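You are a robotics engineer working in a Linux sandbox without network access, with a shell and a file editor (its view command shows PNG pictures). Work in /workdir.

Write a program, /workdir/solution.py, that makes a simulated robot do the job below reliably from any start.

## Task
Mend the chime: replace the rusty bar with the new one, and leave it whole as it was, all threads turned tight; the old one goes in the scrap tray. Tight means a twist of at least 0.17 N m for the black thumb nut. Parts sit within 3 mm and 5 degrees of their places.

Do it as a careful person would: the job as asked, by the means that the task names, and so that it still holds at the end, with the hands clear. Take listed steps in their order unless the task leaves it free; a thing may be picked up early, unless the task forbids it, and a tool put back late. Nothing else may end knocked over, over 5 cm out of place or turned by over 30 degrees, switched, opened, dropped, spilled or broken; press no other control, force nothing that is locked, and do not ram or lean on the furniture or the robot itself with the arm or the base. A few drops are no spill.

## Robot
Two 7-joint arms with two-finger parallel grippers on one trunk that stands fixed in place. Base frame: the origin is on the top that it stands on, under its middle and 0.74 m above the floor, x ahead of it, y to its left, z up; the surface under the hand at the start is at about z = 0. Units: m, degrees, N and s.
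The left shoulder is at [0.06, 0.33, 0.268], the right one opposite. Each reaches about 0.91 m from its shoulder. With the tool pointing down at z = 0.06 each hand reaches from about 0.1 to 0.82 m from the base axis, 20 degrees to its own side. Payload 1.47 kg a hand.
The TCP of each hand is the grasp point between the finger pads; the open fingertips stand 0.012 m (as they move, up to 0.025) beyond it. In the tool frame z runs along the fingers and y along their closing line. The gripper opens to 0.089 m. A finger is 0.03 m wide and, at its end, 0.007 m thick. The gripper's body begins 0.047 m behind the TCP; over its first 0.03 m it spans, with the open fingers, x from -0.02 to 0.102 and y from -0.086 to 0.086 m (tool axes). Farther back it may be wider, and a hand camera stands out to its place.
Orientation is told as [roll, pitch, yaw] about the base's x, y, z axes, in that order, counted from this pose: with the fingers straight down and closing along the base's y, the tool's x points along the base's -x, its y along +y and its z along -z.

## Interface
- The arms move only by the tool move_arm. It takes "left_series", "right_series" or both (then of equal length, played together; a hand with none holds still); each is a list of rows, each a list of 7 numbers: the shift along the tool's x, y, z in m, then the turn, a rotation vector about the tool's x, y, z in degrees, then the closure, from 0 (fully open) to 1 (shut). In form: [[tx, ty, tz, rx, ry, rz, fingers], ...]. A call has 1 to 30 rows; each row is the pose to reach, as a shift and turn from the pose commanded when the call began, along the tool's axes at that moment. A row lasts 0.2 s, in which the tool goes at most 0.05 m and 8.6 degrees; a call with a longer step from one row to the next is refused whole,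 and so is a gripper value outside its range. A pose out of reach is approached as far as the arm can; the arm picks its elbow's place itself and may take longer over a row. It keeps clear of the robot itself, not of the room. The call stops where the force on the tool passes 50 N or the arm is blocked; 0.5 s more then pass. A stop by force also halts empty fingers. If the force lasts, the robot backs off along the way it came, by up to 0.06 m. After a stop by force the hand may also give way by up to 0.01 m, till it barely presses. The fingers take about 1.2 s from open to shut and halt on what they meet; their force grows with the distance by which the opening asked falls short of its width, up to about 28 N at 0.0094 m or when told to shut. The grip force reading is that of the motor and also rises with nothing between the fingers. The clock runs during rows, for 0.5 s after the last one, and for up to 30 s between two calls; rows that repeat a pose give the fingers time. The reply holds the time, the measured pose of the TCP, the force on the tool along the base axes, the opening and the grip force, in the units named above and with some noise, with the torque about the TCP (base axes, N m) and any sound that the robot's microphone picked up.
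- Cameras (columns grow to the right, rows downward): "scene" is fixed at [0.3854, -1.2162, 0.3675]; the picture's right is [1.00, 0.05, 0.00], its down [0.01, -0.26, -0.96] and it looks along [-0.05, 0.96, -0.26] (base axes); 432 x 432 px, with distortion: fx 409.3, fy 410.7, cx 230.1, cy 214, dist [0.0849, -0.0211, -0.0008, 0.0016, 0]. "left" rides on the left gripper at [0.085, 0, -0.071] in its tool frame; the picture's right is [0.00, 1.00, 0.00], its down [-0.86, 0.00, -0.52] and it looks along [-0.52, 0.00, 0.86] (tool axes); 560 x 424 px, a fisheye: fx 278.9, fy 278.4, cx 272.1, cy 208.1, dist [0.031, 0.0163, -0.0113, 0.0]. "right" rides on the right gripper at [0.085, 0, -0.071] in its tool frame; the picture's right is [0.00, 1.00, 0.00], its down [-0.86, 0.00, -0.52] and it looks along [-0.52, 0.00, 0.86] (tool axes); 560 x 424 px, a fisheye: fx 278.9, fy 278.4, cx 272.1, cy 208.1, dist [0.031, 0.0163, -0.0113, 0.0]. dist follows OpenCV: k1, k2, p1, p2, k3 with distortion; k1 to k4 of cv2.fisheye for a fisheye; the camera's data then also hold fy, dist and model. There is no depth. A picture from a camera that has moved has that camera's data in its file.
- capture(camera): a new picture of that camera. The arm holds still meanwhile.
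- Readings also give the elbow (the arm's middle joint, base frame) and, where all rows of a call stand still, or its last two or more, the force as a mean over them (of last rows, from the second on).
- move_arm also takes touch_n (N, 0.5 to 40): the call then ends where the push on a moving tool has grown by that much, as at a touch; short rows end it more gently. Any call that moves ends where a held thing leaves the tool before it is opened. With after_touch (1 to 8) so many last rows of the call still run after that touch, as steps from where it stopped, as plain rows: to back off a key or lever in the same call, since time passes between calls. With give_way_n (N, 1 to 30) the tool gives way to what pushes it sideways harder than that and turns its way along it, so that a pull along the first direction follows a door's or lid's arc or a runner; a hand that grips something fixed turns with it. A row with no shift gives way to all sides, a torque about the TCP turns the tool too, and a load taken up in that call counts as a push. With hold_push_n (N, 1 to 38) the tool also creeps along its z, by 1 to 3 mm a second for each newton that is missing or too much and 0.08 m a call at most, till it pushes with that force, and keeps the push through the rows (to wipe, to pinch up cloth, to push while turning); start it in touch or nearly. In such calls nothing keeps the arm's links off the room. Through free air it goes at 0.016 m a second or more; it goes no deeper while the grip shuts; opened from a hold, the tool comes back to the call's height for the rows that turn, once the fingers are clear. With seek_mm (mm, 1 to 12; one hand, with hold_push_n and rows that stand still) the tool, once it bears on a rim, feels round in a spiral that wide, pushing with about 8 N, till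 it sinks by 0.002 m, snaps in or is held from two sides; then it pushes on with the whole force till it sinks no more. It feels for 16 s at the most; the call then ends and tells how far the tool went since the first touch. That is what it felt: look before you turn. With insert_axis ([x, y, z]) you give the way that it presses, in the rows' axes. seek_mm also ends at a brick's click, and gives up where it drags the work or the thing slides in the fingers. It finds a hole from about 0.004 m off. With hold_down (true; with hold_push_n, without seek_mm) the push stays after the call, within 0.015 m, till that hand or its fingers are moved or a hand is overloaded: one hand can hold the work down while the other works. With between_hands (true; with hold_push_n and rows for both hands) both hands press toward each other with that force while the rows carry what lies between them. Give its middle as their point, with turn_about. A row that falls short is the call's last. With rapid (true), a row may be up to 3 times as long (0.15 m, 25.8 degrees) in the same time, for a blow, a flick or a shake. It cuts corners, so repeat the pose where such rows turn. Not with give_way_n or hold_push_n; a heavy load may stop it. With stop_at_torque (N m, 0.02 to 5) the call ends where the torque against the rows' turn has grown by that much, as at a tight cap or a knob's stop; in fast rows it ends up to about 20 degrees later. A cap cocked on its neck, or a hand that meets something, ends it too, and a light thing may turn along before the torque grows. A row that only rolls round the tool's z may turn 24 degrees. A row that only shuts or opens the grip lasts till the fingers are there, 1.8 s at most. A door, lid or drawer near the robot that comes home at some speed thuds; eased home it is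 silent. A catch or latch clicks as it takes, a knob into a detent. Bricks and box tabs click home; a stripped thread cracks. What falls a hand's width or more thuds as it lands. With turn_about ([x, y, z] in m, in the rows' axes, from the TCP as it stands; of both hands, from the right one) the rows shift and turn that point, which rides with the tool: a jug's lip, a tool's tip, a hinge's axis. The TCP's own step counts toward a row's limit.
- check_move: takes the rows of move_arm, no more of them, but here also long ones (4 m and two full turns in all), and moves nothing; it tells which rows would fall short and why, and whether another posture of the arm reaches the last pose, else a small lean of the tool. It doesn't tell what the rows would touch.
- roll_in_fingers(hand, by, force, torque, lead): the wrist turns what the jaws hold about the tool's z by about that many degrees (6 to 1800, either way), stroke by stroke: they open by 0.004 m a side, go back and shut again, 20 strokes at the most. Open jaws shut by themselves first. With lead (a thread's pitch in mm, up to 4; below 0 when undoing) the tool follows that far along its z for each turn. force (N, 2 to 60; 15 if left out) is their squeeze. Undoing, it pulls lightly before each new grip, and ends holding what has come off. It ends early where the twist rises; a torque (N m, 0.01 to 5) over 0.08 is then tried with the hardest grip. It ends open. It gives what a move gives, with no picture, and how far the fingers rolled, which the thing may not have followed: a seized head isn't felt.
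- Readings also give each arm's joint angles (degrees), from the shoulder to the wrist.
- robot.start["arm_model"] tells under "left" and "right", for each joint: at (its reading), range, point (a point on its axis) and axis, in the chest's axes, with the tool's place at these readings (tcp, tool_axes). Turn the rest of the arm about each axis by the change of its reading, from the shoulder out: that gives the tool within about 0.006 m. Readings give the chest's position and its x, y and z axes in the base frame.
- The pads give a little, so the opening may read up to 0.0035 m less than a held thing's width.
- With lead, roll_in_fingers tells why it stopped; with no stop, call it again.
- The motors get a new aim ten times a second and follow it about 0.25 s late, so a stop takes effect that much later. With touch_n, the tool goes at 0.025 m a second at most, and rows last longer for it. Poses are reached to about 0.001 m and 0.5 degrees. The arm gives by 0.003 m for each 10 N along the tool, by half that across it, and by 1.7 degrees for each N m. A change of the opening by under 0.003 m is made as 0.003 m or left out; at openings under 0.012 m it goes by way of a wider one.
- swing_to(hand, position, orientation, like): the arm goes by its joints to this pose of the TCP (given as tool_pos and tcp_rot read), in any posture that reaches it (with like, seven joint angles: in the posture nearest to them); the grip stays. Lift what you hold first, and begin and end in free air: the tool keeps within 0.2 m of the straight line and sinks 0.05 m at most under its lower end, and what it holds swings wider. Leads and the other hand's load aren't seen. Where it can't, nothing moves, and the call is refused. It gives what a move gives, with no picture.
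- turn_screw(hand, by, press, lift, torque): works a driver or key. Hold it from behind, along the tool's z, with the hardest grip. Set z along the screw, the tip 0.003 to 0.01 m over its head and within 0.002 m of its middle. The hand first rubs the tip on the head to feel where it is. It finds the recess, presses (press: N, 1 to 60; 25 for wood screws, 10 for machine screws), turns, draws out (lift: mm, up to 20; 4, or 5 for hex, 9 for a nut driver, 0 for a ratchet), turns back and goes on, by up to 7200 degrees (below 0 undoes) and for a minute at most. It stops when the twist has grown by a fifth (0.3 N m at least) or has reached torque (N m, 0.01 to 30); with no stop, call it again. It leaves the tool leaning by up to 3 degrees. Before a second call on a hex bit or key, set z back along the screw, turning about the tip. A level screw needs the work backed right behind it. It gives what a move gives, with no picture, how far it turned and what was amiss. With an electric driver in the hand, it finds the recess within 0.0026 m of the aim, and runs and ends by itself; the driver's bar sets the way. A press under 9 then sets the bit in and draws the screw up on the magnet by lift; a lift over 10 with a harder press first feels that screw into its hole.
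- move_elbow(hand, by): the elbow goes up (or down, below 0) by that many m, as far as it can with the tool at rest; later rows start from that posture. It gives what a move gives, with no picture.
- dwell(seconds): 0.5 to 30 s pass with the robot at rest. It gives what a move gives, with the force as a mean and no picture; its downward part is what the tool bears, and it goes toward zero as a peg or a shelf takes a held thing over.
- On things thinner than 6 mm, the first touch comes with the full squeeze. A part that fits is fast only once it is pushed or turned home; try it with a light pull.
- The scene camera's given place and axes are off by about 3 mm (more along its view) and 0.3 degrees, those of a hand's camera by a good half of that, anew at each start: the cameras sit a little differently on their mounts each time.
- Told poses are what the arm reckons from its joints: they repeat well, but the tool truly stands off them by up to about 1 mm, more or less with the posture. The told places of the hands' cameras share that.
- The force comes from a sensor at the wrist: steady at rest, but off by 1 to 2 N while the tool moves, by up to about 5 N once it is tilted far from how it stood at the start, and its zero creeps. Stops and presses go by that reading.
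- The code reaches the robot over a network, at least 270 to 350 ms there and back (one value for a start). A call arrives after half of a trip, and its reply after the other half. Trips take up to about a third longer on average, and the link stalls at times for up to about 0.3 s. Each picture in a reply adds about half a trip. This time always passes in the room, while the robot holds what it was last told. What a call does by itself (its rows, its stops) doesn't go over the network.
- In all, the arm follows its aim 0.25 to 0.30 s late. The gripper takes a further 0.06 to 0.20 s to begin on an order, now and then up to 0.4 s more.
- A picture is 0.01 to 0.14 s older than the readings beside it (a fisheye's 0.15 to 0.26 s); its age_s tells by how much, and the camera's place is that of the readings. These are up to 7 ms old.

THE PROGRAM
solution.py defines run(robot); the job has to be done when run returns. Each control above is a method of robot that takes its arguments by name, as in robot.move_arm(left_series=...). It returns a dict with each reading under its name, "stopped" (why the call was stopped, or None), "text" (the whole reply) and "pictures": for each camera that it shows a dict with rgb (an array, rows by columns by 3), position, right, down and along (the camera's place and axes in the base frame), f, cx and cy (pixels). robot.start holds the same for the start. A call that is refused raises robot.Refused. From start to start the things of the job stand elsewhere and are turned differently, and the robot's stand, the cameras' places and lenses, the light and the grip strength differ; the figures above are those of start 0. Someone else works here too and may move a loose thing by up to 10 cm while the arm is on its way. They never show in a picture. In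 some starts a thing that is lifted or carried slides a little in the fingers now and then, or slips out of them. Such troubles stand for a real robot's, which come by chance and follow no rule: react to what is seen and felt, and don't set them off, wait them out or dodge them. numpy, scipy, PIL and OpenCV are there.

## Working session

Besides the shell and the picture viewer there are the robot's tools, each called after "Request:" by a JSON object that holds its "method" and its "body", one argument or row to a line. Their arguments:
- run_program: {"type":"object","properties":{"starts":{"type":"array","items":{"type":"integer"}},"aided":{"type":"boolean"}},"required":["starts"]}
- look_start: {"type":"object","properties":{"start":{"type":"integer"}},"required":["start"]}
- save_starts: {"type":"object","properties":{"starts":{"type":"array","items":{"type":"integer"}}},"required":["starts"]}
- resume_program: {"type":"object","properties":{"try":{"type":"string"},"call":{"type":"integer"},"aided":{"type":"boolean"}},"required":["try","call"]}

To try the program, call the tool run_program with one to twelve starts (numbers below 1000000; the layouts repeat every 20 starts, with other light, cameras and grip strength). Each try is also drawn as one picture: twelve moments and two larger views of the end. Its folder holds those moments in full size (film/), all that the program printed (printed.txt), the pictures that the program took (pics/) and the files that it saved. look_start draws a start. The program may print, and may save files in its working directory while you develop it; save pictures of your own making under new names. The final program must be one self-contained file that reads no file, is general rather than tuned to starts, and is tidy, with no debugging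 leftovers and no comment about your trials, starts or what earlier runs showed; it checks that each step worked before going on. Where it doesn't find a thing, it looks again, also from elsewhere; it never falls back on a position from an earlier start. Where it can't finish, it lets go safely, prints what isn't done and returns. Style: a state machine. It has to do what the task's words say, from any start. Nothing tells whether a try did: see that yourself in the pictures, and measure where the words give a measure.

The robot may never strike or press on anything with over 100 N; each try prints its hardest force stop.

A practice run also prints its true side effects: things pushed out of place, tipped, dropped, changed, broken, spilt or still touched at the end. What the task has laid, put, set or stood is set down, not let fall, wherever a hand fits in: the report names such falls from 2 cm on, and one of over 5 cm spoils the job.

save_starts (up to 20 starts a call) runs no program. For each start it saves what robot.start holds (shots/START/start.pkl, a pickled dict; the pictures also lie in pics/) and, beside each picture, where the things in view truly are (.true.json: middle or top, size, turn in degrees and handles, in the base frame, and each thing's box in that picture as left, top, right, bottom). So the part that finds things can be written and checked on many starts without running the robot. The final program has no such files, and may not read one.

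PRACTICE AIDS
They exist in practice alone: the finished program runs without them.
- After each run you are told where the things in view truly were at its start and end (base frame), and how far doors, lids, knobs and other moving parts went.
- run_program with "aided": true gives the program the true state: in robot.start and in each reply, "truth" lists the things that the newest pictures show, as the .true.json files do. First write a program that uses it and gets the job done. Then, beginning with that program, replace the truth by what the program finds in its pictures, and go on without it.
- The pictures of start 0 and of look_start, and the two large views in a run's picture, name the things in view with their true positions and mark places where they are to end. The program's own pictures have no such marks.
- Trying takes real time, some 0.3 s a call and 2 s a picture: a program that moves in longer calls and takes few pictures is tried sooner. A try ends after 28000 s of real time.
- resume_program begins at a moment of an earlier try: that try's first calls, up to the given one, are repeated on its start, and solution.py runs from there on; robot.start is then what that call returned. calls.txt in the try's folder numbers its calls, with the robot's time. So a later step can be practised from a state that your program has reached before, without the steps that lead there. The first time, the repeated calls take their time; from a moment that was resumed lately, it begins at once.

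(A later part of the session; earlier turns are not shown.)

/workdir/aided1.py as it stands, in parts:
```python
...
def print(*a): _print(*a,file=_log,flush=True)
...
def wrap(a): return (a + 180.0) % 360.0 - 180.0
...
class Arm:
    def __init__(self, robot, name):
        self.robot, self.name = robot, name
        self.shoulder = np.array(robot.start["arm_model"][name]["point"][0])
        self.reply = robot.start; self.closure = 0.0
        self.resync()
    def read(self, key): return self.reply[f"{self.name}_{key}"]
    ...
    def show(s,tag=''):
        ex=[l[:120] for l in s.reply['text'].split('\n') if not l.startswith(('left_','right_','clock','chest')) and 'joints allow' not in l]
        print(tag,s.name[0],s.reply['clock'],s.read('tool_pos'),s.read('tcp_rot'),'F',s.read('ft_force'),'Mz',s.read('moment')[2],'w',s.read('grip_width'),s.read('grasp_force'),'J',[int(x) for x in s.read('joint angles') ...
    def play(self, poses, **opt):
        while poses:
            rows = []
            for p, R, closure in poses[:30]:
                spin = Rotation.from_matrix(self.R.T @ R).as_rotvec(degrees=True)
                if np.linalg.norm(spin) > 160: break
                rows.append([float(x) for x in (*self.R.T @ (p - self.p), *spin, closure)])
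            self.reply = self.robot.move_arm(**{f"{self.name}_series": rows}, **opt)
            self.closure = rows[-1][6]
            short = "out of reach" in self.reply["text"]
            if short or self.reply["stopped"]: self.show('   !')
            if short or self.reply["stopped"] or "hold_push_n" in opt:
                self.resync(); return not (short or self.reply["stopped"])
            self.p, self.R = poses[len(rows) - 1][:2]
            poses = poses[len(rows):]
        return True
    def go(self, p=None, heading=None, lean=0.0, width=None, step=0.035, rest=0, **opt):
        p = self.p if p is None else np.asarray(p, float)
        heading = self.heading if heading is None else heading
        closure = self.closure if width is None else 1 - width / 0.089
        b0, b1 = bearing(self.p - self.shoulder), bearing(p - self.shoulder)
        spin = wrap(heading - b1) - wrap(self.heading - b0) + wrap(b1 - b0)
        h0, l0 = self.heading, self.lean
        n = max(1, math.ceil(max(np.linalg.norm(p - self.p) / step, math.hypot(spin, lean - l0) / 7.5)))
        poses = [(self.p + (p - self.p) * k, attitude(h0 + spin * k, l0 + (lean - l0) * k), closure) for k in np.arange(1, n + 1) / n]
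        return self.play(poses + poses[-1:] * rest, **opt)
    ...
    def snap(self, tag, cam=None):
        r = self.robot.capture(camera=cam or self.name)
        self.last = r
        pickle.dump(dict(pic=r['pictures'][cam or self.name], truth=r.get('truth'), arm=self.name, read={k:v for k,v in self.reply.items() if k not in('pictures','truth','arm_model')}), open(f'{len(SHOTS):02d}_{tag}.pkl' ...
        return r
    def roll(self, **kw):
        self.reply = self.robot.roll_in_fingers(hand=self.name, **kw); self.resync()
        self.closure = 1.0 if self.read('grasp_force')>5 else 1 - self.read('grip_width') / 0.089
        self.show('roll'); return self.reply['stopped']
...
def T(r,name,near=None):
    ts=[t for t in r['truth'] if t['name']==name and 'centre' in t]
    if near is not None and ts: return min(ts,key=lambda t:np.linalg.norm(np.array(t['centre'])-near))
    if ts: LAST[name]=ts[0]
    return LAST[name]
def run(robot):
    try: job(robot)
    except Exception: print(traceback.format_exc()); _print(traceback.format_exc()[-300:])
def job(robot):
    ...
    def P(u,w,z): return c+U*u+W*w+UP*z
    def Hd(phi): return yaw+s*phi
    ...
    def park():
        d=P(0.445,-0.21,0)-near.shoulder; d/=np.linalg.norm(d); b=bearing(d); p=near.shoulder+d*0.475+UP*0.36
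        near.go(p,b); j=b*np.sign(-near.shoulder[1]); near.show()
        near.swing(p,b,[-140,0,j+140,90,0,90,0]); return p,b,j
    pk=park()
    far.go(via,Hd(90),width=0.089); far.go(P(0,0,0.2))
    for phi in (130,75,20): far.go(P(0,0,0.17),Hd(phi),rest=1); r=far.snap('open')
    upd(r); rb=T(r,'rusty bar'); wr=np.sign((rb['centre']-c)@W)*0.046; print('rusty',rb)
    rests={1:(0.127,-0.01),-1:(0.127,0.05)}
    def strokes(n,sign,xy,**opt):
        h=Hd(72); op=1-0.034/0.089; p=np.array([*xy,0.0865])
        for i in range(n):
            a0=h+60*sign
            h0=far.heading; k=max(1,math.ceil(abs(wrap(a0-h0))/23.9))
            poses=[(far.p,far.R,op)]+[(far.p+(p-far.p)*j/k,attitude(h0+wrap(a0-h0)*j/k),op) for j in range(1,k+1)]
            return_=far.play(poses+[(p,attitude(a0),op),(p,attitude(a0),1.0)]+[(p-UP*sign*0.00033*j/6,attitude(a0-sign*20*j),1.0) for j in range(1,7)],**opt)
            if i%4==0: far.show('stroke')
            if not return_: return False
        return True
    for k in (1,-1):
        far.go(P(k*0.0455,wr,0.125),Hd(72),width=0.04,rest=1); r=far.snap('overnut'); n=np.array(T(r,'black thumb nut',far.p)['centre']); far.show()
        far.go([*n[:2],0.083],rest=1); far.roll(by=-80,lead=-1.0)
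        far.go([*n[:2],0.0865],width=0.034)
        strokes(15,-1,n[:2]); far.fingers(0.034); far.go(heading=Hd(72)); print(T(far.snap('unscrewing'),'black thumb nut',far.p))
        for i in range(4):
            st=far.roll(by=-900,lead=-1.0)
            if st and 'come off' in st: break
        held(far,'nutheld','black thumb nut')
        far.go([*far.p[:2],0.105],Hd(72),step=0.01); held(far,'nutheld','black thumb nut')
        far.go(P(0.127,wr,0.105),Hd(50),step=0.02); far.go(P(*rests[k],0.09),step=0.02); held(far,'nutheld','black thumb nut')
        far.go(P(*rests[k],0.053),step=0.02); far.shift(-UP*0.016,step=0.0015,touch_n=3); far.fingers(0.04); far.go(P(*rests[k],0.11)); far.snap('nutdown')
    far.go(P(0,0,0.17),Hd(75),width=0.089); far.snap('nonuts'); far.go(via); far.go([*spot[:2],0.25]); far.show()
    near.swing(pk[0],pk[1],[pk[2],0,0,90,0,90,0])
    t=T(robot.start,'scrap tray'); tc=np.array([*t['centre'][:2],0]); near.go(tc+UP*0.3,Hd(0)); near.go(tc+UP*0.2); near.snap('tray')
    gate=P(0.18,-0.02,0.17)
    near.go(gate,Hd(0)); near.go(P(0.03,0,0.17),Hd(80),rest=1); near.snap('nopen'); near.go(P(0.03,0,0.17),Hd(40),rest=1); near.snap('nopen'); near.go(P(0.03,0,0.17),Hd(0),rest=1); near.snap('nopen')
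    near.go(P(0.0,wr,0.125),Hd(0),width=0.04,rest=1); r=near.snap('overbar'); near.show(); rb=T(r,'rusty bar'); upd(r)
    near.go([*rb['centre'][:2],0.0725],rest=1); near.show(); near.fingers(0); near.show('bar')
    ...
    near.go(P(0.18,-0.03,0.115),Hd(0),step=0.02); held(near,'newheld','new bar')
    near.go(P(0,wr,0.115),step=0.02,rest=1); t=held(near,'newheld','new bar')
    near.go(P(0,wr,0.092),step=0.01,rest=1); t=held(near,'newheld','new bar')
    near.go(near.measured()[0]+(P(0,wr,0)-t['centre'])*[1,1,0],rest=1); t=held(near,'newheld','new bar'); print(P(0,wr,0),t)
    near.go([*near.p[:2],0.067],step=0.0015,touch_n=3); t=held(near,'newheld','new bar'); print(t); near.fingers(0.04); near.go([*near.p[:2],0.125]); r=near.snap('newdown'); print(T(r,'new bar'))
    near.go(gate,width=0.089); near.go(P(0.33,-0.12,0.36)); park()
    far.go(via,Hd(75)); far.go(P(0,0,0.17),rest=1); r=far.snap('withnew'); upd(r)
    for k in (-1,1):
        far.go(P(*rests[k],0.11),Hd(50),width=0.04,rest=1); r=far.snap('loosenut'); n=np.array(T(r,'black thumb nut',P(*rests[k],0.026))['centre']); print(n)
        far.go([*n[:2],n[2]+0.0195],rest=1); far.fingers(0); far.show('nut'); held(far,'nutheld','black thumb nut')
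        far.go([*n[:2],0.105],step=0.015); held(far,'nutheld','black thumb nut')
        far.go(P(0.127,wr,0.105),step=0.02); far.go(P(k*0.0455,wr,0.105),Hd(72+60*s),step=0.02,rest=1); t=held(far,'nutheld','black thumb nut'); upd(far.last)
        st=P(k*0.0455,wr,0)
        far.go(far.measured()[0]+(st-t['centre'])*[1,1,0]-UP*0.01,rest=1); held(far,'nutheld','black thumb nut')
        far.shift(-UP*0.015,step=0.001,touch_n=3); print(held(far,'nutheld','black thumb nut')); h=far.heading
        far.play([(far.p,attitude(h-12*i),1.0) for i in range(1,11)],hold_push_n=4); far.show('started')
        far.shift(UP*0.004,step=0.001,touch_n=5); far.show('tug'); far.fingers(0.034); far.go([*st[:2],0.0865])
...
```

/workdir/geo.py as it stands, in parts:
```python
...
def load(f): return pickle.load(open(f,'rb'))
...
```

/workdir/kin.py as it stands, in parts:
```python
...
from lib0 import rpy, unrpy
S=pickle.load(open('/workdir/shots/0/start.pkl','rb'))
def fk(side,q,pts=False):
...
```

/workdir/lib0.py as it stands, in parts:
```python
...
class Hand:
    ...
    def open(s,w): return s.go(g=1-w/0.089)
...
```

View /workdir/runs/014_start0/film.png

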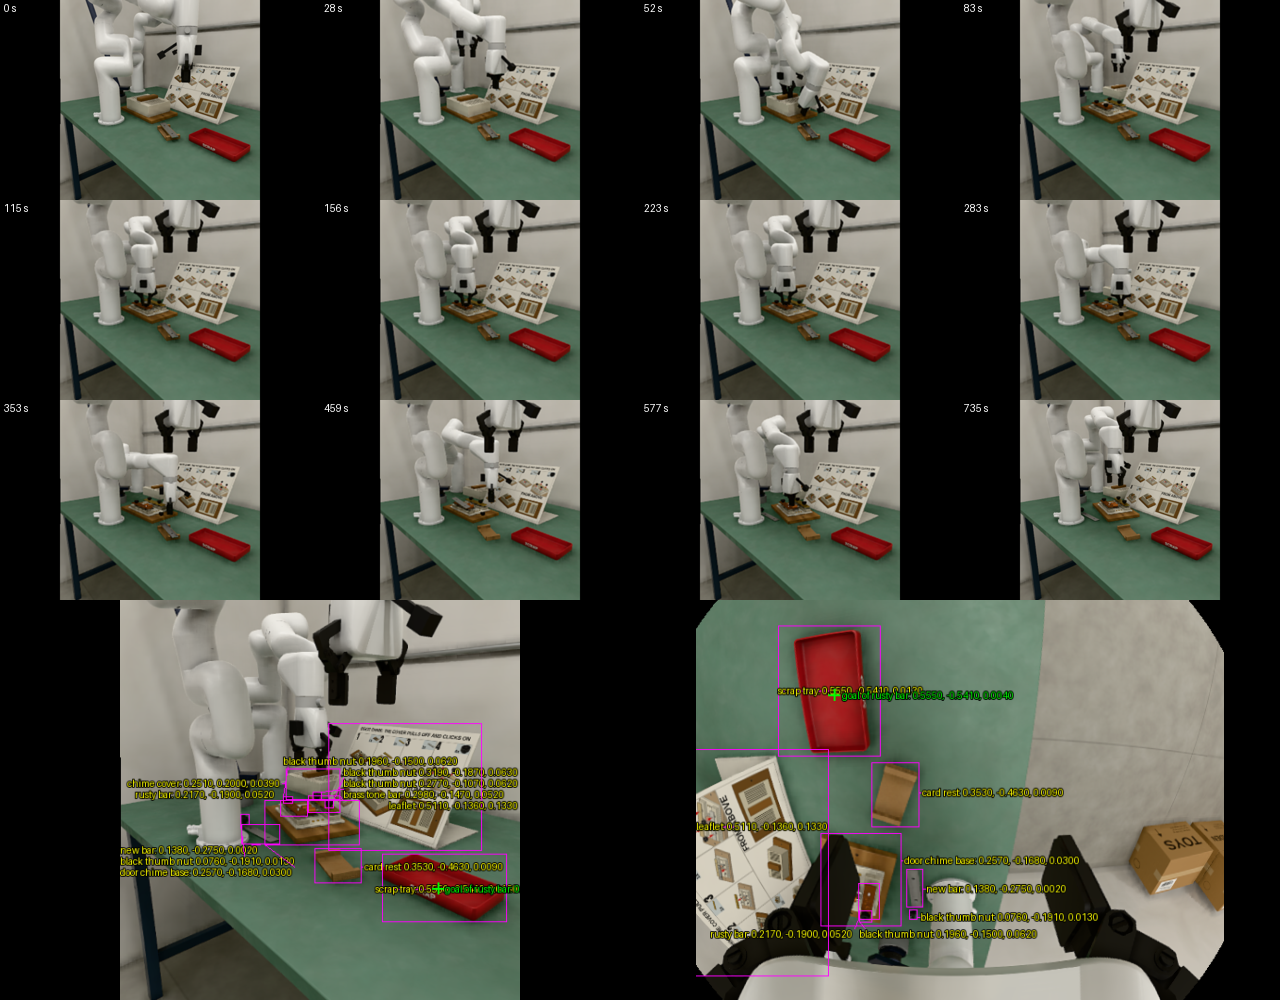

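```bash
cd /workdir; sed -n 120,150p runs/014_start0/log.txt | cut -c1-330; python - <<'E'
s=open('aided1.py').read()
s=s.replace("spin = wrap(heading - b1) - wrap(self.heading - b0) + wrap(b1 - b0)","j7 = self.read('joint angles')[6]\n        spin = wrap(heading - b1) - (wrap(self.heading - b0 - j7) + j7) + wrap(b1 - b0)")
s=s.replace("            if short or self.reply[\"stopped\"]: self.show('   !')\n","            if short or self.reply[\"stopped\"]: self.show('   !')\n            if short or 'leant' in self.reply['text'] or 'left the tool' in self.reply['text']: print(self.reply['text']); self.snap('trouble'); raise RuntimeError('trouble')\n")
s=s.replace("far.go(P(0.127,wr,0.105),Hd(50),step=0.02)","far.go(P(0.127,wr,0.105),Hd(0),step=0.02)")
s=s.replace("far.go(P(*rests[k],0.11),Hd(50),width=0.04,rest=1)","far.go(P(*rests[k],0.11),Hd(0),width=0.04,rest=1)")
s=s.replace("rests={1:(0.127,-0.01),-1:(0.127,0.05)}","rests={1:(0.125,-0.028),-1:(0.125,0.032)}")
s=s.replace("far.go(P(k*0.0455,wr,0.125),Hd(72),width=0.04,rest=1); r=far.snap('overnut'); n=np.array(T(r,'black thumb nut',far.p)['centre']); far.show()","far.go(P(k*0.0455,wr,0.125),Hd(72),width=0.04,rest=1); r=far.snap('overnut'); n=np.array(T(r,'black thumb nut',P(k*0.0455,wr,0.06))['centre']); far.show()")
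s=s.replace("far.go([*n[:2],0.083],rest=1); far.roll(by=-80,lead=-1.0)","far.go([*n[:2],0.083],Hd(72)-40,rest=1); far.roll(by=-80,lead=-1.0)")
open('aided1.py','w').write(s)
E
cp aided1.py solution.py
```

```text
   ! l 682.2 [0.1921, 0.0619, 0.2106] [0.2, 0.4, -135.1] F [-0.8, -0.2, 0.2] Mz 0.02 w 0.0648 0.1 J [97, -38, -29, 149, -20, 66, 126] the left forearm leant on something, up to 38 N hardest press of base, trunk or arm so far: 38 N stops so far: 1 stopped in row 4 (left hand): the arm was blocked; the commanded pose is now the me
{'name': 'chime cover', 'centre': [0.251, 0.2, 0.039], 'size': [0.209, 0.151, 0.078], 'yaw': -45.0, 'tilt': 0, 'foot_top_z': [0.0, 0.078]}
   ! l 684.1 [0.2018, 0.0834, 0.202] [0.0, 0.6, -135.0] F [-1.1, -0.4, 0.1] Mz 0.01 w 0.0648 0.0 J [94, -41, -30, 152, -21, 67, 125] the left forearm leant on something, up to 34 N hardest press of base, trunk or arm so far: 38 N stops so far: 2 stopped in row 3 (left hand): the arm was blocked; the commanded pose is now the mea
   ! l 686.6 [0.2024, 0.0862, 0.1979] [-0.1, 0.9, -135.3] F [-0.9, -0.4, 0.3] Mz 0.02 w 0.0648 0.1 J [91, -41, -27, 153, -20, 66, 123] the left forearm leant on something, up to 37 N hardest press of base, trunk or arm so far: 38 N stops so far: 3 stopped in row 2 (left hand): the arm was blocked; the commanded pose is now the m
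   ! l 690.9 [0.2111, 0.1078, 0.1998] [0.0, 0.9, -135.3] F [-1.0, 0.1, 0.0] Mz 0.02 w 0.0 20.4 J [84, -44, -25, 155, -19, 67, 118] the left forearm leant on something, up to 52 N hardest press of base, trunk or arm so far: 52 N stops so far: 4 stopped in row 3 (left hand): the arm was blocked; the commanded pose is now the measu
   held coverheld chime cover [ 0.0907 -0.0375  0.1622] yaw -89.7 tilt 0 w 0.0 Fz 0.0
   held coverheld chime cover [ 0.1981 -0.085   0.1713] yaw -90.0 tilt 0 w 0.0 Fz 0.1
   held coverheld chime cover [ 0.2685 -0.2931  0.1703] yaw -90.0 tilt 0 w 0.0 Fz 0.0
   held coverheld chime cover [ 0.2684 -0.2933  0.1254] yaw -90.0 tilt 0 w 0.0 Fz 0.1
   ! l 707.6 [0.2723, -0.3489, 0.1508] [0.0, 0.1, -135.2] F [-0.9, -0.2, 0.0] Mz 0.01 w 0.0 20.4 J [75, 70, -17, 20, 15, 90, 114] left hand out of reach, approached as far as the arm can: row 16 (row 16: the arm is stretched; short by 0.007 m and 0.0 hardest press of base, trunk or arm so far: 52 N stops so far: 4
   held coverheld chime cover [ 0.3715 -0.4045  0.1124] yaw -89.8 tilt 0 w 0.0 Fz 0.0
   held coverheld chime cover [ 0.3713 -0.4048  0.0719] yaw -89.8 tilt 0 w 0.0 Fz 0.5
{'name': 'chime cover', 'centre': [0.251, 0.2, 0.039], 'size': [0.209, 0.151, 0.078], 'yaw': -45.0, 'tilt': 0, 'foot_top_z': [0.0, 0.078]}
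press8 l 716.2 [0.2724, -0.349, 0.0842] [0.1, 0.1, -135.2] F [-1.2, -0.2, -0.1] Mz 0.02 w 0.0 20.8 J [78, 63, -13, 43, 12, 74, 113] hardest press of base, trunk or arm so far: 52 N stops so far: 4
press14 l 718.6 [0.2722, -0.3499, 0.0422] [0.2, 0.0, -135.3] F [-2.5, 2.9, 6.9] Mz 0.0 w 0.0 20.3 J [78, 66, -13, 45, 12, 69, 112] hardest press of base, trunk or arm so far: 52 N stops so far: 4
press20 l 721.1 [0.2728, -0.3515, 0.0422] [0.4, 0.0, -135.2] F [-4.1, 8.1, 19.8] Mz 0.07 w 0.0 20.7 J [78, 66, -13, 44, 12, 69, 113] hardest press of base, trunk or arm so far: 52 N stops so far: 4
press26 l 723.5 [0.2732, -0.352, 0.0421] [0.6, 0.0, -135.2] F [-4.9, 10.7, 26.9] Mz 0.1 w 0.0 20.2 J [78, 66, -13, 44, 12, 69, 113] hardest press of base, trunk or arm so far: 52 N stops so far: 4
press32 l 726.0 [0.2733, -0.3533, 0.0422] [0.8, -0.1, -135.1] F [-4.6, 11.9, 31.3] Mz 0.09 w 0.0 19.8 J [78, 66, -13, 44, 12, 68, 113] hardest press of base, trunk or arm so far: 52 N stops so far: 4
   held coverheld chime cover [ 0.3748 -0.4077 -0.0031] yaw -89.9 tilt 0 w 0.0 Fz 31.3
{'name': 'chime cover', 'centre': [0.251, 0.2, 0.039], 'size': [0.209, 0.151, 0.078], 'yaw': -45.0, 'tilt': 0, 'foot_top_z': [0.0, 0.078]}
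tug l 729.1 [0.2735, -0.3535, 0.0422] [0.4, -0.1, -135.1] F [-1.1, 1.0, 18.8] Mz 0.06 w 0.0 22.2 J [77, 67, -13, 43, 12, 69, 113] hardest press of base, trunk or arm so far: 52 N stops so far: 4
{'name': 'chime cover', 'centre': [0.251, 0.2, 0.039], 'size': [0.209, 0.151, 0.078], 'yaw': -45.0, 'tilt': 0, 'foot_top_z': [0.0, 0.078]}
```

Request:
{"method": "run_program", "body": {
  "starts": [0,14,19,16],
  "aided": true
}}

```text
start 0: the program ran to its end; ended at 7 s after 4 calls; force stops 0; side effects: none; picture: runs/015_start0/film.png
truly, at the start (base frame, m): new bar middle [0.353, -0.463, 0.019], turned -66.0 degrees; chime cover middle [0.226, -0.198, 0.057], turned -45.0 degrees; scrap tray top [0.544, -0.552, 0.004], turned -45.0 degrees; leaflet middle [0.509, -0.138, 0.133], turned -46.0 degrees; card rest middle [0.353, -0.463, 0.009], turned -66.0 degrees; scrap tray middle [0.544, -0.552, 0.013], turned -45.0 degrees; door chime base middle [0.226, -0.198, 0.03], turned -45.0 degrees
truly, at the end (base frame, m): new bar middle [0.353, -0.463, 0.019], turned -66.0 degrees; chime cover middle [0.226, -0.198, 0.057], turned -45.0 degrees; scrap tray top [0.544, -0.552, 0.004], turned -45.0 degrees; leaflet middle [0.509, -0.138, 0.133], turned -46.0 degrees; card rest middle [0.353, -0.463, 0.009], turned -66.0 degrees; scrap tray middle [0.544, -0.552, 0.013], turned -45.0 degrees; door chime base middle [0.226, -0.198, 0.03], turned -45.0 degrees
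he tool' in self.reply['text']: print(self.reply['text']); self.snap('trouble'); raise RuntimeError('trouble')
                                                                                                                                         ^^^^^^^^^^^^^^^^^^^^^^^^^^^^^
RuntimeError: trouble

start 14: the program ran to its end; ended at 7 s after 4 calls; force stops 0; side effects: none; picture: runs/015_start14/film.png
truly, at the start (base frame, m): new bar middle [0.421, -0.334, 0.019], turned -26.0 degrees; chime cover middle [0.191, -0.163, 0.057], turned -45.0 degrees; scrap tray top [0.509, -0.516, 0.004], turned -45.0 degrees; leaflet middle [0.472, -0.076, 0.133], turned -37.0 degrees; scrap tray middle [0.509, -0.516, 0.013], turned -45.0 degrees; card rest middle [0.421, -0.334, 0.009], turned -26.0 degrees; door chime base middle [0.191, -0.163, 0.03], turned -45.0 degrees
truly, at the end (base frame, m): new bar middle [0.421, -0.334, 0.019], turned -26.0 degrees; chime cover middle [0.191, -0.163, 0.057], turned -45.0 degrees; scrap tray top [0.509, -0.516, 0.004], turned -45.0 degrees; leaflet middle [0.472, -0.076, 0.133], turned -37.0 degrees; scrap tray middle [0.509, -0.516, 0.013], turned -45.0 degrees; card rest middle [0.421, -0.334, 0.009], turned -26.0 degrees; door chime base middle [0.191, -0.163, 0.03], turned -45.0 degrees
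he tool' in self.reply['text']: print(self.reply['text']); self.snap('trouble'); raise RuntimeError('trouble')
                                                                                                                                         ^^^^^^^^^^^^^^^^^^^^^^^^^^^^^
RuntimeError: trouble

start 19: the program ran to its end; ended at 6 s after 4 calls; force stops 0; side effects: none; picture: runs/015_start19/film.png
truly, at the start (base frame, m): new bar middle [0.478, 0.315, 0.019], turned 33.0 degrees; chime cover middle [0.233, 0.191, 0.057], turned 45.0 degrees; scrap tray top [0.587, 0.509, 0.004], turned 45.0 degrees; leaflet middle [0.285, 0.604, 0.133], turned 36.0 degrees; door chime base middle [0.233, 0.191, 0.03], turned 45.0 degrees; card rest middle [0.478, 0.315, 0.009], turned 33.0 degrees; scrap tray middle [0.587, 0.509, 0.013], turned 45.0 degrees
truly, at the end (base frame, m): new bar middle [0.478, 0.315, 0.019], turned 33.0 degrees; chime cover middle [0.233, 0.191, 0.057], turned 45.0 degrees; scrap tray top [0.587, 0.509, 0.004], turned 45.0 degrees; leaflet middle [0.285, 0.604, 0.133], turned 36.0 degrees; door chime base middle [0.233, 0.191, 0.03], turned 45.0 degrees; card rest middle [0.478, 0.315, 0.009], turned 33.0 degrees; scrap tray middle [0.587, 0.509, 0.013], turned 45.0 degrees
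he tool' in self.reply['text']: print(self.reply['text']); self.snap('trouble'); raise RuntimeError('trouble')
                                                                                                                                         ^^^^^^^^^^^^^^^^^^^^^^^^^^^^^
RuntimeError: trouble

start 16: the program ran to its end; ended at 5 s after 4 calls; force stops 0; side effects: none; picture: runs/015_start16/film.png
truly, at the start (base frame, m): new bar middle [0.428, -0.346, 0.019], turned -38.0 degrees; chime cover middle [0.262, -0.163, 0.057], turned -45.0 degrees; scrap tray top [0.58, -0.516, 0.004], turned -45.0 degrees; card rest middle [0.428, -0.346, 0.009], turned -38.0 degrees; scrap tray middle [0.58, -0.516, 0.013], turned -45.0 degrees; leaflet middle [0.573, -0.095, 0.133], turned -28.0 degrees; door chime base middle [0.262, -0.163, 0.03], turned -45.0 degrees
truly, at the end (base frame, m): new bar middle [0.428, -0.346, 0.019], turned -38.0 degrees; chime cover middle [0.262, -0.163, 0.057], turned -45.0 degrees; scrap tray top [0.58, -0.516, 0.004], turned -45.0 degrees; card rest middle [0.428, -0.346, 0.009], turned -38.0 degrees; scrap tray middle [0.58, -0.516, 0.013], turned -45.0 degrees; leaflet middle [0.573, -0.095, 0.133], turned -28.0 degrees; door chime base middle [0.262, -0.163, 0.03], turned -45.0 degrees
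he tool' in self.reply['text']: print(self.reply['text']); self.snap('trouble'); raise RuntimeError('trouble')
                                                                                                                                         ^^^^^^^^^^^^^^^^^^^^^^^^^^^^^
RuntimeError: trouble
```

```bash
cd /workdir; cut -c1-420 runs/015_start0/log.txt | head -30; for s in 14 19 16; do head -2 runs/015_start$s/log.txt | cut -c1-400; done
```

```text
   ! r 5.9 [0.4196, -0.4842, 0.2683] [0.0, 0.2, -85.9] F [0.0, -0.2, 0.2] Mz 0.0 w 0.0889 0.1 J [-162, -111, 27, 117, 84, 154, 175] right hand out of reach, approached as far as the arm can: row 12 (row 12: the arm would meet the robot's body; short by
clock: 5.9
left_tool_pos: [0.4617, -0.0315, 0.32]
left_tcp_rot: [0.0, 0.0, 0.1]
left_ft_force: [0.1, 0.2, 0.0]
left_moment: [-0.04, 0.01, 0.0]
left_grip_width: 0.0889
left_grasp_force: 0.0
left_joint angles: [33.1, 12.5, 10.3, 86.5, -2.2, 81.2, -136.4]
left_elbow: [0.15, 0.2601, 0.543]
right_tool_pos: [0.4196, -0.4842, 0.2683]
right_tcp_rot: [0.0, 0.2, -85.9]
right_ft_force: [0.0, -0.2, 0.2]
right_moment: [0.03, 0.0, 0.0]
right_grip_width: 0.0889
right_grasp_force: 0.1
right_joint angles: [-162.9, -111.7, 27.5, 117.0, 84.1, 154.7, 175.6]
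right_elbow: [0.3439, -0.268, 0.2029]
right hand out of reach, approached as far as the arm can: row 12 (row 12: the arm would meet the robot's body; short by 0.001 m and 4.0 degrees)
right joints allow a turn about the tool's z of: [0.0, -360.0]
chest position: [0.0, 0.0, 0.268]
chest axes: [[1.0, 0.0, 0.0], [0.0, 1.0, 0.0], [0.0, 0.0, 1.0]]
Traceback (most recent call last):
  File "solution.py", line 82, in run
    try: job(robot)
         ~~~^^^^^^^
  File "solution.py", line 88, in job
    a.go([*a.p[:2],max(0.32,a.p[2])]); a.snap('surveyA')
    ~~~~^^^^^^^^^^^^^^^^^^^^^^^^^^^^^
  File "solution.py", line 60, in go
   ! r 5.7 [0.384, -0.5302, 0.3212] [-0.1, 0.2, -98.5] F [-0.1, 0.0, 0.0] Mz 0.0 w 0.0887 0.0 J [-172, -102, 25, 109, 76, 155, 175] right hand out of reach, approached as far as the arm can: row 14 (row 14: joint 7 at its end (1 is at the shoulder); sh
clock: 5.7
   ! r 5.5 [0.4573, 0.0647, 0.2734] [-0.1, -0.2, 80.2] F [0.3, -0.2, 0.0] Mz 0.01 w 0.0888 0.1 J [0, 84, 124, 82, -89, 124, -175] right hand out of reach, approached as far as the arm can: row 12 (row 12: joint 7 at its end (1 is at the shoulder); sh
clock: 5.5
   ! r 4.3 [0.4145, -0.4896, 0.2594] [-0.1, 0.0, -71.7] F [0.1, -0.1, -0.8] Mz 0.0 w 0.0888 0.0 J [-125, -76, 57, 122, 60, 108, 175] right hand out of reach, approached as far as the arm can: row 10 (row 10: the arm would meet the other arm; short by 0.
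clock: 4.3
```

```bash
cd /workdir; python - <<'E'
s=open('aided1.py').read()
s=s.replace("spin = wrap(heading - b1) - (wrap(self.heading - b0 - j7) + j7) + wrap(b1 - b0)","rest_ = j7 - wrap(b1 - b0); spin = wrap(heading - self.heading + rest_) - rest_")
s=s.replace("_print(traceback.format_exc()[-300:])","_print(traceback.format_exc()[-30:])")
open('aided1.py','w').write(s)
E
cp aided1.py solution.py
```

```text
(no output)
```

Request:
{"method": "run_program", "body": {
  "starts": [0,14,19,16],
  "aided": true
}}

```text
start 0: the program ran to its end; ended at 14 s after 8 calls; force stops 0; side effects: none; picture: runs/016_start0/film.png
truly, at the start (base frame, m): new bar middle [0.353, -0.463, 0.019], turned -66.0 degrees; chime cover middle [0.226, -0.198, 0.057], turned -45.0 degrees; scrap tray top [0.544, -0.552, 0.004], turned -45.0 degrees; leaflet middle [0.509, -0.138, 0.133], turned -46.0 degrees; card rest middle [0.353, -0.463, 0.009], turned -66.0 degrees; scrap tray middle [0.544, -0.552, 0.013], turned -45.0 degrees; door chime base middle [0.226, -0.198, 0.03], turned -45.0 degrees
truly, at the end (base frame, m): new bar middle [0.353, -0.463, 0.019], turned -66.0 degrees; chime cover middle [0.226, -0.198, 0.057], turned -45.0 degrees; scrap tray top [0.544, -0.552, 0.004], turned -45.0 degrees; leaflet middle [0.509, -0.138, 0.133], turned -46.0 degrees; card rest middle [0.353, -0.463, 0.009], turned -66.0 degrees; scrap tray middle [0.544, -0.552, 0.013], turned -45.0 degrees; door chime base middle [0.226, -0.198, 0.03], turned -45.0 degrees
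^^^^^^^
RuntimeError: trouble

start 14: the program ran to its end; ended at 14 s after 8 calls; force stops 0; side effects: none; picture: runs/016_start14/film.png
truly, at the start (base frame, m): new bar middle [0.421, -0.334, 0.019], turned -26.0 degrees; chime cover middle [0.191, -0.163, 0.057], turned -45.0 degrees; scrap tray top [0.509, -0.516, 0.004], turned -45.0 degrees; leaflet middle [0.472, -0.076, 0.133], turned -37.0 degrees; scrap tray middle [0.509, -0.516, 0.013], turned -45.0 degrees; card rest middle [0.421, -0.334, 0.009], turned -26.0 degrees; door chime base middle [0.191, -0.163, 0.03], turned -45.0 degrees
truly, at the end (base frame, m): new bar middle [0.421, -0.334, 0.019], turned -26.0 degrees; chime cover middle [0.191, -0.163, 0.057], turned -45.0 degrees; scrap tray top [0.509, -0.516, 0.004], turned -45.0 degrees; leaflet middle [0.472, -0.076, 0.133], turned -37.0 degrees; scrap tray middle [0.509, -0.516, 0.013], turned -45.0 degrees; card rest middle [0.421, -0.334, 0.009], turned -26.0 degrees; door chime base middle [0.191, -0.163, 0.03], turned -45.0 degrees
^^^^^^^
RuntimeError: trouble

start 19: the program ran to its end; ended at 13 s after 8 calls; force stops 0; side effects: none; picture: runs/016_start19/film.png
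truly, at the start (base frame, m): new bar middle [0.478, 0.315, 0.019], turned 33.0 degrees; chime cover middle [0.233, 0.191, 0.057], turned 45.0 degrees; scrap tray top [0.587, 0.509, 0.004], turned 45.0 degrees; leaflet middle [0.285, 0.604, 0.133], turned 36.0 degrees; door chime base middle [0.233, 0.191, 0.03], turned 45.0 degrees; card rest middle [0.478, 0.315, 0.009], turned 33.0 degrees; scrap tray middle [0.587, 0.509, 0.013], turned 45.0 degrees
truly, at the end (base frame, m): new bar middle [0.478, 0.315, 0.019], turned 33.0 degrees; chime cover middle [0.233, 0.191, 0.057], turned 45.0 degrees; scrap tray top [0.587, 0.509, 0.004], turned 45.0 degrees; leaflet middle [0.285, 0.604, 0.133], turned 36.0 degrees; door chime base middle [0.233, 0.191, 0.03], turned 45.0 degrees; scrap tray middle [0.587, 0.509, 0.013], turned 45.0 degrees; card rest middle [0.478, 0.315, 0.009], turned 33.0 degrees
^^^^^^^
RuntimeError: trouble

start 16: the program ran to its end; ended at 12 s after 8 calls; force stops 0; side effects: none; picture: runs/016_start16/film.png
truly, at the start (base frame, m): new bar middle [0.428, -0.346, 0.019], turned -38.0 degrees; chime cover middle [0.262, -0.163, 0.057], turned -45.0 degrees; scrap tray top [0.58, -0.516, 0.004], turned -45.0 degrees; card rest middle [0.428, -0.346, 0.009], turned -38.0 degrees; scrap tray middle [0.58, -0.516, 0.013], turned -45.0 degrees; leaflet middle [0.573, -0.095, 0.133], turned -28.0 degrees; door chime base middle [0.262, -0.163, 0.03], turned -45.0 degrees
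truly, at the end (base frame, m): new bar middle [0.428, -0.346, 0.019], turned -38.0 degrees; chime cover middle [0.262, -0.163, 0.057], turned -45.0 degrees; scrap tray top [0.58, -0.516, 0.004], turned -45.0 degrees; leaflet middle [0.573, -0.095, 0.133], turned -28.0 degrees; card rest middle [0.428, -0.346, 0.009], turned -38.0 degrees; door chime base middle [0.262, -0.163, 0.03], turned -45.0 degrees; scrap tray middle [0.58, -0.516, 0.013], turned -45.0 degrees
^^^^^^^
RuntimeError: trouble
```

```bash
cd /workdir; for s in 0 14 19 16; do head -2 runs/016_start$s/log.txt | cut -c1-400; grep "_joint\|out of reach" runs/016_start$s/log.txt | tail -3; tail -12 runs/016_start$s/log.txt | grep -A1 "in job"; done; cat runs/016_start0/calls.txt | cut -c1-200
```

```text
 l 8.4 [0.4624, -0.0311, 0.32] [0.2, -0.1, 138.1] F [0.0, -0.2, -0.2] Mz 0.0 w 0.0889 0.0 J [40, 12, 1, 86, 0, 81, 0]
   ! r 13.2 [0.4191, -0.4848, 0.3199] [-0.2, 0.0, -87.4] F [0.3, -0.1, -0.3] Mz 0.0 w 0.0889 0.1 J [-164, -102, 26, 108, 78, 154, 175] right hand out of reach, approached as far as the arm can: row 13 (row 13: joint 7 at its end (1 is at the shoulder); sh
left_joint angles: [40.9, 12.6, 1.1, 86.2, -0.1, 81.3, -0.1]
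right_joint angles: [-164.0, -102.2, 26.0, 108.7, 78.7, 154.1, 175.2]
right hand out of reach, approached as far as the arm can: row 13 (row 13: joint 7 at its end (1 is at the shoulder); short by 0.0 m and 7.0 degrees)
  File "solution.py", line 90, in job
    a.go(heading=bearing(a.p-a.shoulder)); a.snap('surveyB'); a.show()
 l 8.4 [0.4923, -0.0285, 0.3196] [0.1, -0.1, 140.6] F [0.5, 0.1, -0.2] Mz 0.0 w 0.0887 0.1 J [37, 17, 3, 80, 0, 82, 0]
   ! r 13.5 [0.3835, -0.5293, 0.3228] [0.1, -0.1, -98.6] F [0.1, -0.1, 0.1] Mz 0.01 w 0.0887 0.1 J [-172, -102, 24, 110, 76, 155, 175] right hand out of reach, approached as far as the arm can: row 14 (row 14: joint 7 at its end (1 is at the shoulder); sh
left_joint angles: [37.0, 17.2, 3.3, 80.0, -0.9, 82.9, 0.6]
right_joint angles: [-172.7, -102.7, 24.6, 110.1, 76.6, 155.2, 175.4]
right hand out of reach, approached as far as the arm can: row 14 (row 14: joint 7 at its end (1 is at the shoulder); short by 0.0 m and 4.0 degrees)
  File "solution.py", line 90, in job
    a.go(heading=bearing(a.p-a.shoulder)); a.snap('surveyB'); a.show()
 l 8.0 [0.3586, 0.5413, 0.3335] [-0.1, -0.1, -144.9] F [-0.7, 0.3, -0.1] Mz 0.0 w 0.0888 0.1 J [-28, -22, -5, 121, -2, 80, 1]
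   ! r 12.4 [0.4569, 0.0647, 0.3202] [0.0, 0.0, 77.6] F [0.4, -0.3, 0.0] Mz 0.01 w 0.0888 0.2 J [1, 74, 120, 74, -81, 123, -175] right hand out of reach, approached as far as the arm can: row 11 (row 11: joint 7 at its end (1 is at the shoulder); sh
left_joint angles: [-28.8, -22.0, -5.2, 121.3, -2.1, 80.6, 2.0]
right_joint angles: [1.2, 74.9, 120.9, 74.7, -81.8, 123.2, -175.0]
right hand out of reach, approached as far as the arm can: row 11 (row 11: joint 7 at its end (1 is at the shoulder); short by 0.0 m and 5.0 degrees)
  File "solution.py", line 90, in job
    a.go(heading=bearing(a.p-a.shoulder)); a.snap('surveyB'); a.show()
 l 7.9 [0.3874, -0.0566, 0.3201] [0.1, -0.1, 130.5] F [0.0, 0.0, -0.2] Mz 0.0 w 0.0888 0.1 J [45, 5, 4, 95, 0, 79, 0]
   ! r 11.4 [0.4144, -0.4895, 0.3201] [-0.1, 0.0, -68.9] F [0.0, 0.2, -0.2] Mz 0.0 w 0.0888 0.1 J [-125, -68, 54, 114, 53, 110, 175] right hand out of reach, approached as far as the arm can: row 10 (row 10: the arm would meet the other arm; short by 0.
left_joint angles: [45.5, 5.4, 4.5, 95.3, -0.4, 79.4, 0.3]
right_joint angles: [-125.7, -68.7, 54.0, 114.0, 53.5, 110.6, 175.3]
right hand out of reach, approached as far as the arm can: row 10 (row 10: the arm would meet the other arm; short by 0.0 m and 4.0 degrees)
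  File "solution.py", line 90, in job
    a.go(heading=bearing(a.p-a.shoulder)); a.snap('surveyB'); a.show()
1 1.3 s move_arm
2 1.7 s capture
3 3.1 s move_arm
4 3.5 s capture
5 8.4 s move_arm
6 8.7 s capture
7 13.2 s move_arm
8 13.6 s capture
```

```bash
cd /workdir; python - <<'E'
import pickle,numpy as np
S=pickle.load(open('shots/0/start.pkl','rb'))
for n in ('left','right'):
    m=S['arm_model'][n]; print(n,m)
s=open('aided1.py').read()
s=s.replace("j7 = self.read('joint angles')[6]\n","j7 = self.read('joint angles')[6] * self.sense\n")
s=s.replace("        self.reply = robot.start; self.closure = 0.0\n","        self.reply = robot.start; self.closure = 0.0; m=robot.start['arm_model'][name]; self.sense=-np.sign(np.dot(m['axis'][6],m['tool_axes'][2]))\n")
open('aided1.py','w').write(s)
E
cp aided1.py solution.py
```

```text
left {'at': [33.34, 13.14, 9.68, 97.74, -2.31, 69.35, -136.34], 'range': [[-175.0, 175.0], [-116.0, 118.0], [-175.0, 175.0], [-3.0, 181.0], [-175.0, 175.0], [-95.0, 178.0], [-175.0, 175.0]], 'point': [[0.06, 0.33, 0.0], [0.06, 0.33, 0.0], [0.1157, 0.2934, 0.2854], [0.1529, 0.2583, 0.2736], [0.407, 0.0208, 0.2251], [0.407, 0.0208, 0.2251], [0.4619, -0.0316, 0.128]], 'axis': [[0.0, 0.0, -1.0], [0.5495, 0.8355, 0.0], [-0.1899, 0.1249, -0.9738], [0.6785, 0.7336, -0.0382], [-0.6775, 0.6451, 0.3532], [0.6894, 0.7244, -0.0006], [0.0007, 0.0001, 1.0]], 'slides': [False, False, False, False, False, False, False], 'tcp': [0.4618, -0.0316, -0.0218], 'tool_axes': [[-1.0, -0.0013, 0.0007], [-0.0013, 1.0, -0.0001], [-0.0007, -0.0001, -1.0]]}
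right {'at': [-71.53, -22.4, 42.62, 129.14, 16.02, 68.43, 142.82], 'range': [[-175.0, 175.0], [-116.0, 118.0], [-175.0, 175.0], [-3.0, 181.0], [-175.0, 175.0], [-95.0, 178.0], [-175.0, 175.0]], 'point': [[0.06, -0.33, 0.0], [0.06, -0.33, 0.0], [0.0246, -0.2241, 0.2709], [0.0697, -0.2467, 0.2856], [0.3583, -0.4386, 0.2296], [0.3583, -0.4386, 0.2296], [0.419, -0.4847, 0.1327]], 'axis': [[0.0, 0.0, 1.0], [0.9485, 0.3169, 0.0], [-0.1208, 0.3614, 0.9245], [0.4996, 0.8269, -0.258], [0.7415, -0.5623, -0.3661], [0.6038, 0.7971, -0.0012], [0.0006, -0.0019, -1.0]], 'slides': [False, False, False, False, False, False, False], 'tcp': [0.419, -0.485, -0.0171], 'tool_axes': [[-1.0, -0.0007, -0.0006], [-0.0007, 1.0, -0.0019], [0.0006, -0.0019, -1.0]]}
```

Request:
{"method": "run_program", "body": {
  "starts": [0,14,19,16],
  "aided": true
}}

```text
start 0: the program ran to its end; ended at 847 s after 295 calls; force stops 0; side effects: none; picture: runs/017_start0/film.png
truly, at the start (base frame, m): new bar middle [0.353, -0.463, 0.019], turned -66.0 degrees; chime cover middle [0.226, -0.198, 0.057], turned -45.0 degrees; scrap tray top [0.544, -0.552, 0.004], turned -45.0 degrees; leaflet middle [0.509, -0.138, 0.133], turned -46.0 degrees; card rest middle [0.353, -0.463, 0.009], turned -66.0 degrees; scrap tray middle [0.544, -0.552, 0.013], turned -45.0 degrees; door chime base middle [0.226, -0.198, 0.03], turned -45.0 degrees
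truly, at the end (base frame, m): brass tone bar middle [0.259, -0.165, 0.052], turned -45.0 degrees; new bar middle [0.192, -0.23, 0.052], turned -45.0 degrees; black thumb nut middle [0.162, -0.198, 0.062], turned 0.0 degrees; black thumb nut middle [0.225, -0.262, 0.062], turned 87.0 degrees; black thumb nut middle [0.227, -0.133, 0.062], turned -45.0 degrees; black thumb nut middle [0.29, -0.197, 0.062], turned -45.0 degrees; chime cover middle [0.228, 0.156, 0.039], turned -44.0 degrees; rusty bar middle [0.545, -0.551, 0.006], turned -45.0 degrees; scrap tray top [0.544, -0.552, 0.004], turned -45.0 degrees; door chime base middle [0.226, -0.198, 0.03], turned -45.0 degrees; card rest middle [0.353, -0.463, 0.009], turned -66.0 degrees; leaflet middle [0.509, -0.138, 0.133], turned -46.0 degrees; scrap tray middle [0.544, -0.552, 0.013], turned -45.0 degrees
^^^^^^^
RuntimeError: trouble

start 14: the program ran to its end; ended at 875 s after 307 calls; force stops 0; side effects: none; picture: runs/017_start14/film.png
truly, at the start (base frame, m): new bar middle [0.421, -0.334, 0.019], turned -26.0 degrees; chime cover middle [0.191, -0.163, 0.057], turned -45.0 degrees; scrap tray top [0.509, -0.516, 0.004], turned -45.0 degrees; leaflet middle [0.472, -0.076, 0.133], turned -37.0 degrees; scrap tray middle [0.509, -0.516, 0.013], turned -45.0 degrees; card rest middle [0.421, -0.334, 0.009], turned -26.0 degrees; door chime base middle [0.191, -0.163, 0.03], turned -45.0 degrees
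truly, at the end (base frame, m): chime cover middle [0.191, -0.167, 0.057], turned -45.0 degrees; rusty bar middle [0.509, -0.516, 0.006], turned -45.0 degrees; scrap tray top [0.509, -0.516, 0.004], turned -45.0 degrees; door chime base middle [0.191, -0.167, 0.03], turned -45.0 degrees; leaflet middle [0.491, -0.068, 0.133], turned -41.0 degrees; card rest middle [0.421, -0.333, 0.009], turned -26.0 degrees; scrap tray middle [0.509, -0.516, 0.013], turned -45.0 degrees

start 19: the program ran to its end; ended at 408 s after 158 calls; force stops 0; side effects: none; picture: runs/017_start19/film.png
truly, at the start (base frame, m): new bar middle [0.478, 0.315, 0.019], turned 33.0 degrees; chime cover middle [0.233, 0.191, 0.057], turned 45.0 degrees; scrap tray top [0.587, 0.509, 0.004], turned 45.0 degrees; leaflet middle [0.285, 0.604, 0.133], turned 36.0 degrees; door chime base middle [0.233, 0.191, 0.03], turned 45.0 degrees; card rest middle [0.478, 0.315, 0.009], turned 33.0 degrees; scrap tray middle [0.587, 0.509, 0.013], turned 45.0 degrees
truly, at the end (base frame, m): brass tone bar middle [0.202, 0.223, 0.052], turned 45.0 degrees; new bar middle [0.478, 0.315, 0.019], turned 33.0 degrees; black thumb nut middle [0.346, 0.257, 0.026], turned -159.0 degrees; black thumb nut middle [0.302, 0.299, 0.026], turned 16.0 degrees; black thumb nut middle [0.17, 0.191, 0.062], turned 45.0 degrees; black thumb nut middle [0.234, 0.255, 0.062], turned 45.0 degrees; chime cover middle [0.353, 0.0, 0.039], turned 45.0 degrees; rusty bar middle [0.428, 0.398, 0.002], turned 47.0 degrees; scrap tray top [0.587, 0.509, 0.004], turned 45.0 degrees; card rest middle [0.478, 0.315, 0.009], turned 33.0 degrees; scrap tray middle [0.587, 0.509, 0.013], turned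 45.0 degrees; leaflet middle [0.285, 0.604, 0.133], turned 36.0 degrees; door chime base middle [0.234, 0.19, 0.03], turned 45.0 degrees
^^^^^^^
RuntimeError: trouble

start 16: the program ran to its end; ended at 1067 s after 312 calls; force stops 0; side effects: none; picture: runs/017_start16/film.png
truly, at the start (base frame, m): new bar middle [0.428, -0.346, 0.019], turned -38.0 degrees; chime cover middle [0.262, -0.163, 0.057], turned -45.0 degrees; scrap tray top [0.58, -0.516, 0.004], turned -45.0 degrees; card rest middle [0.428, -0.346, 0.009], turned -38.0 degrees; scrap tray middle [0.58, -0.516, 0.013], turned -45.0 degrees; leaflet middle [0.573, -0.095, 0.133], turned -28.0 degrees; door chime base middle [0.262, -0.163, 0.03], turned -45.0 degrees
truly, at the end (base frame, m): chime cover middle [0.278, -0.165, 0.057], turned -45.0 degrees; rusty bar middle [0.581, -0.516, 0.006], turned -45.0 degrees; scrap tray top [0.58, -0.517, 0.004], turned -45.0 degrees; door chime base middle [0.278, -0.165, 0.03], turned -45.0 degrees; card rest middle [0.428, -0.346, 0.009], turned -38.0 degrees; leaflet middle [0.573, -0.095, 0.133], turned -28.0 degrees; scrap tray middle [0.58, -0.517, 0.013], turned -45.0 degrees
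```

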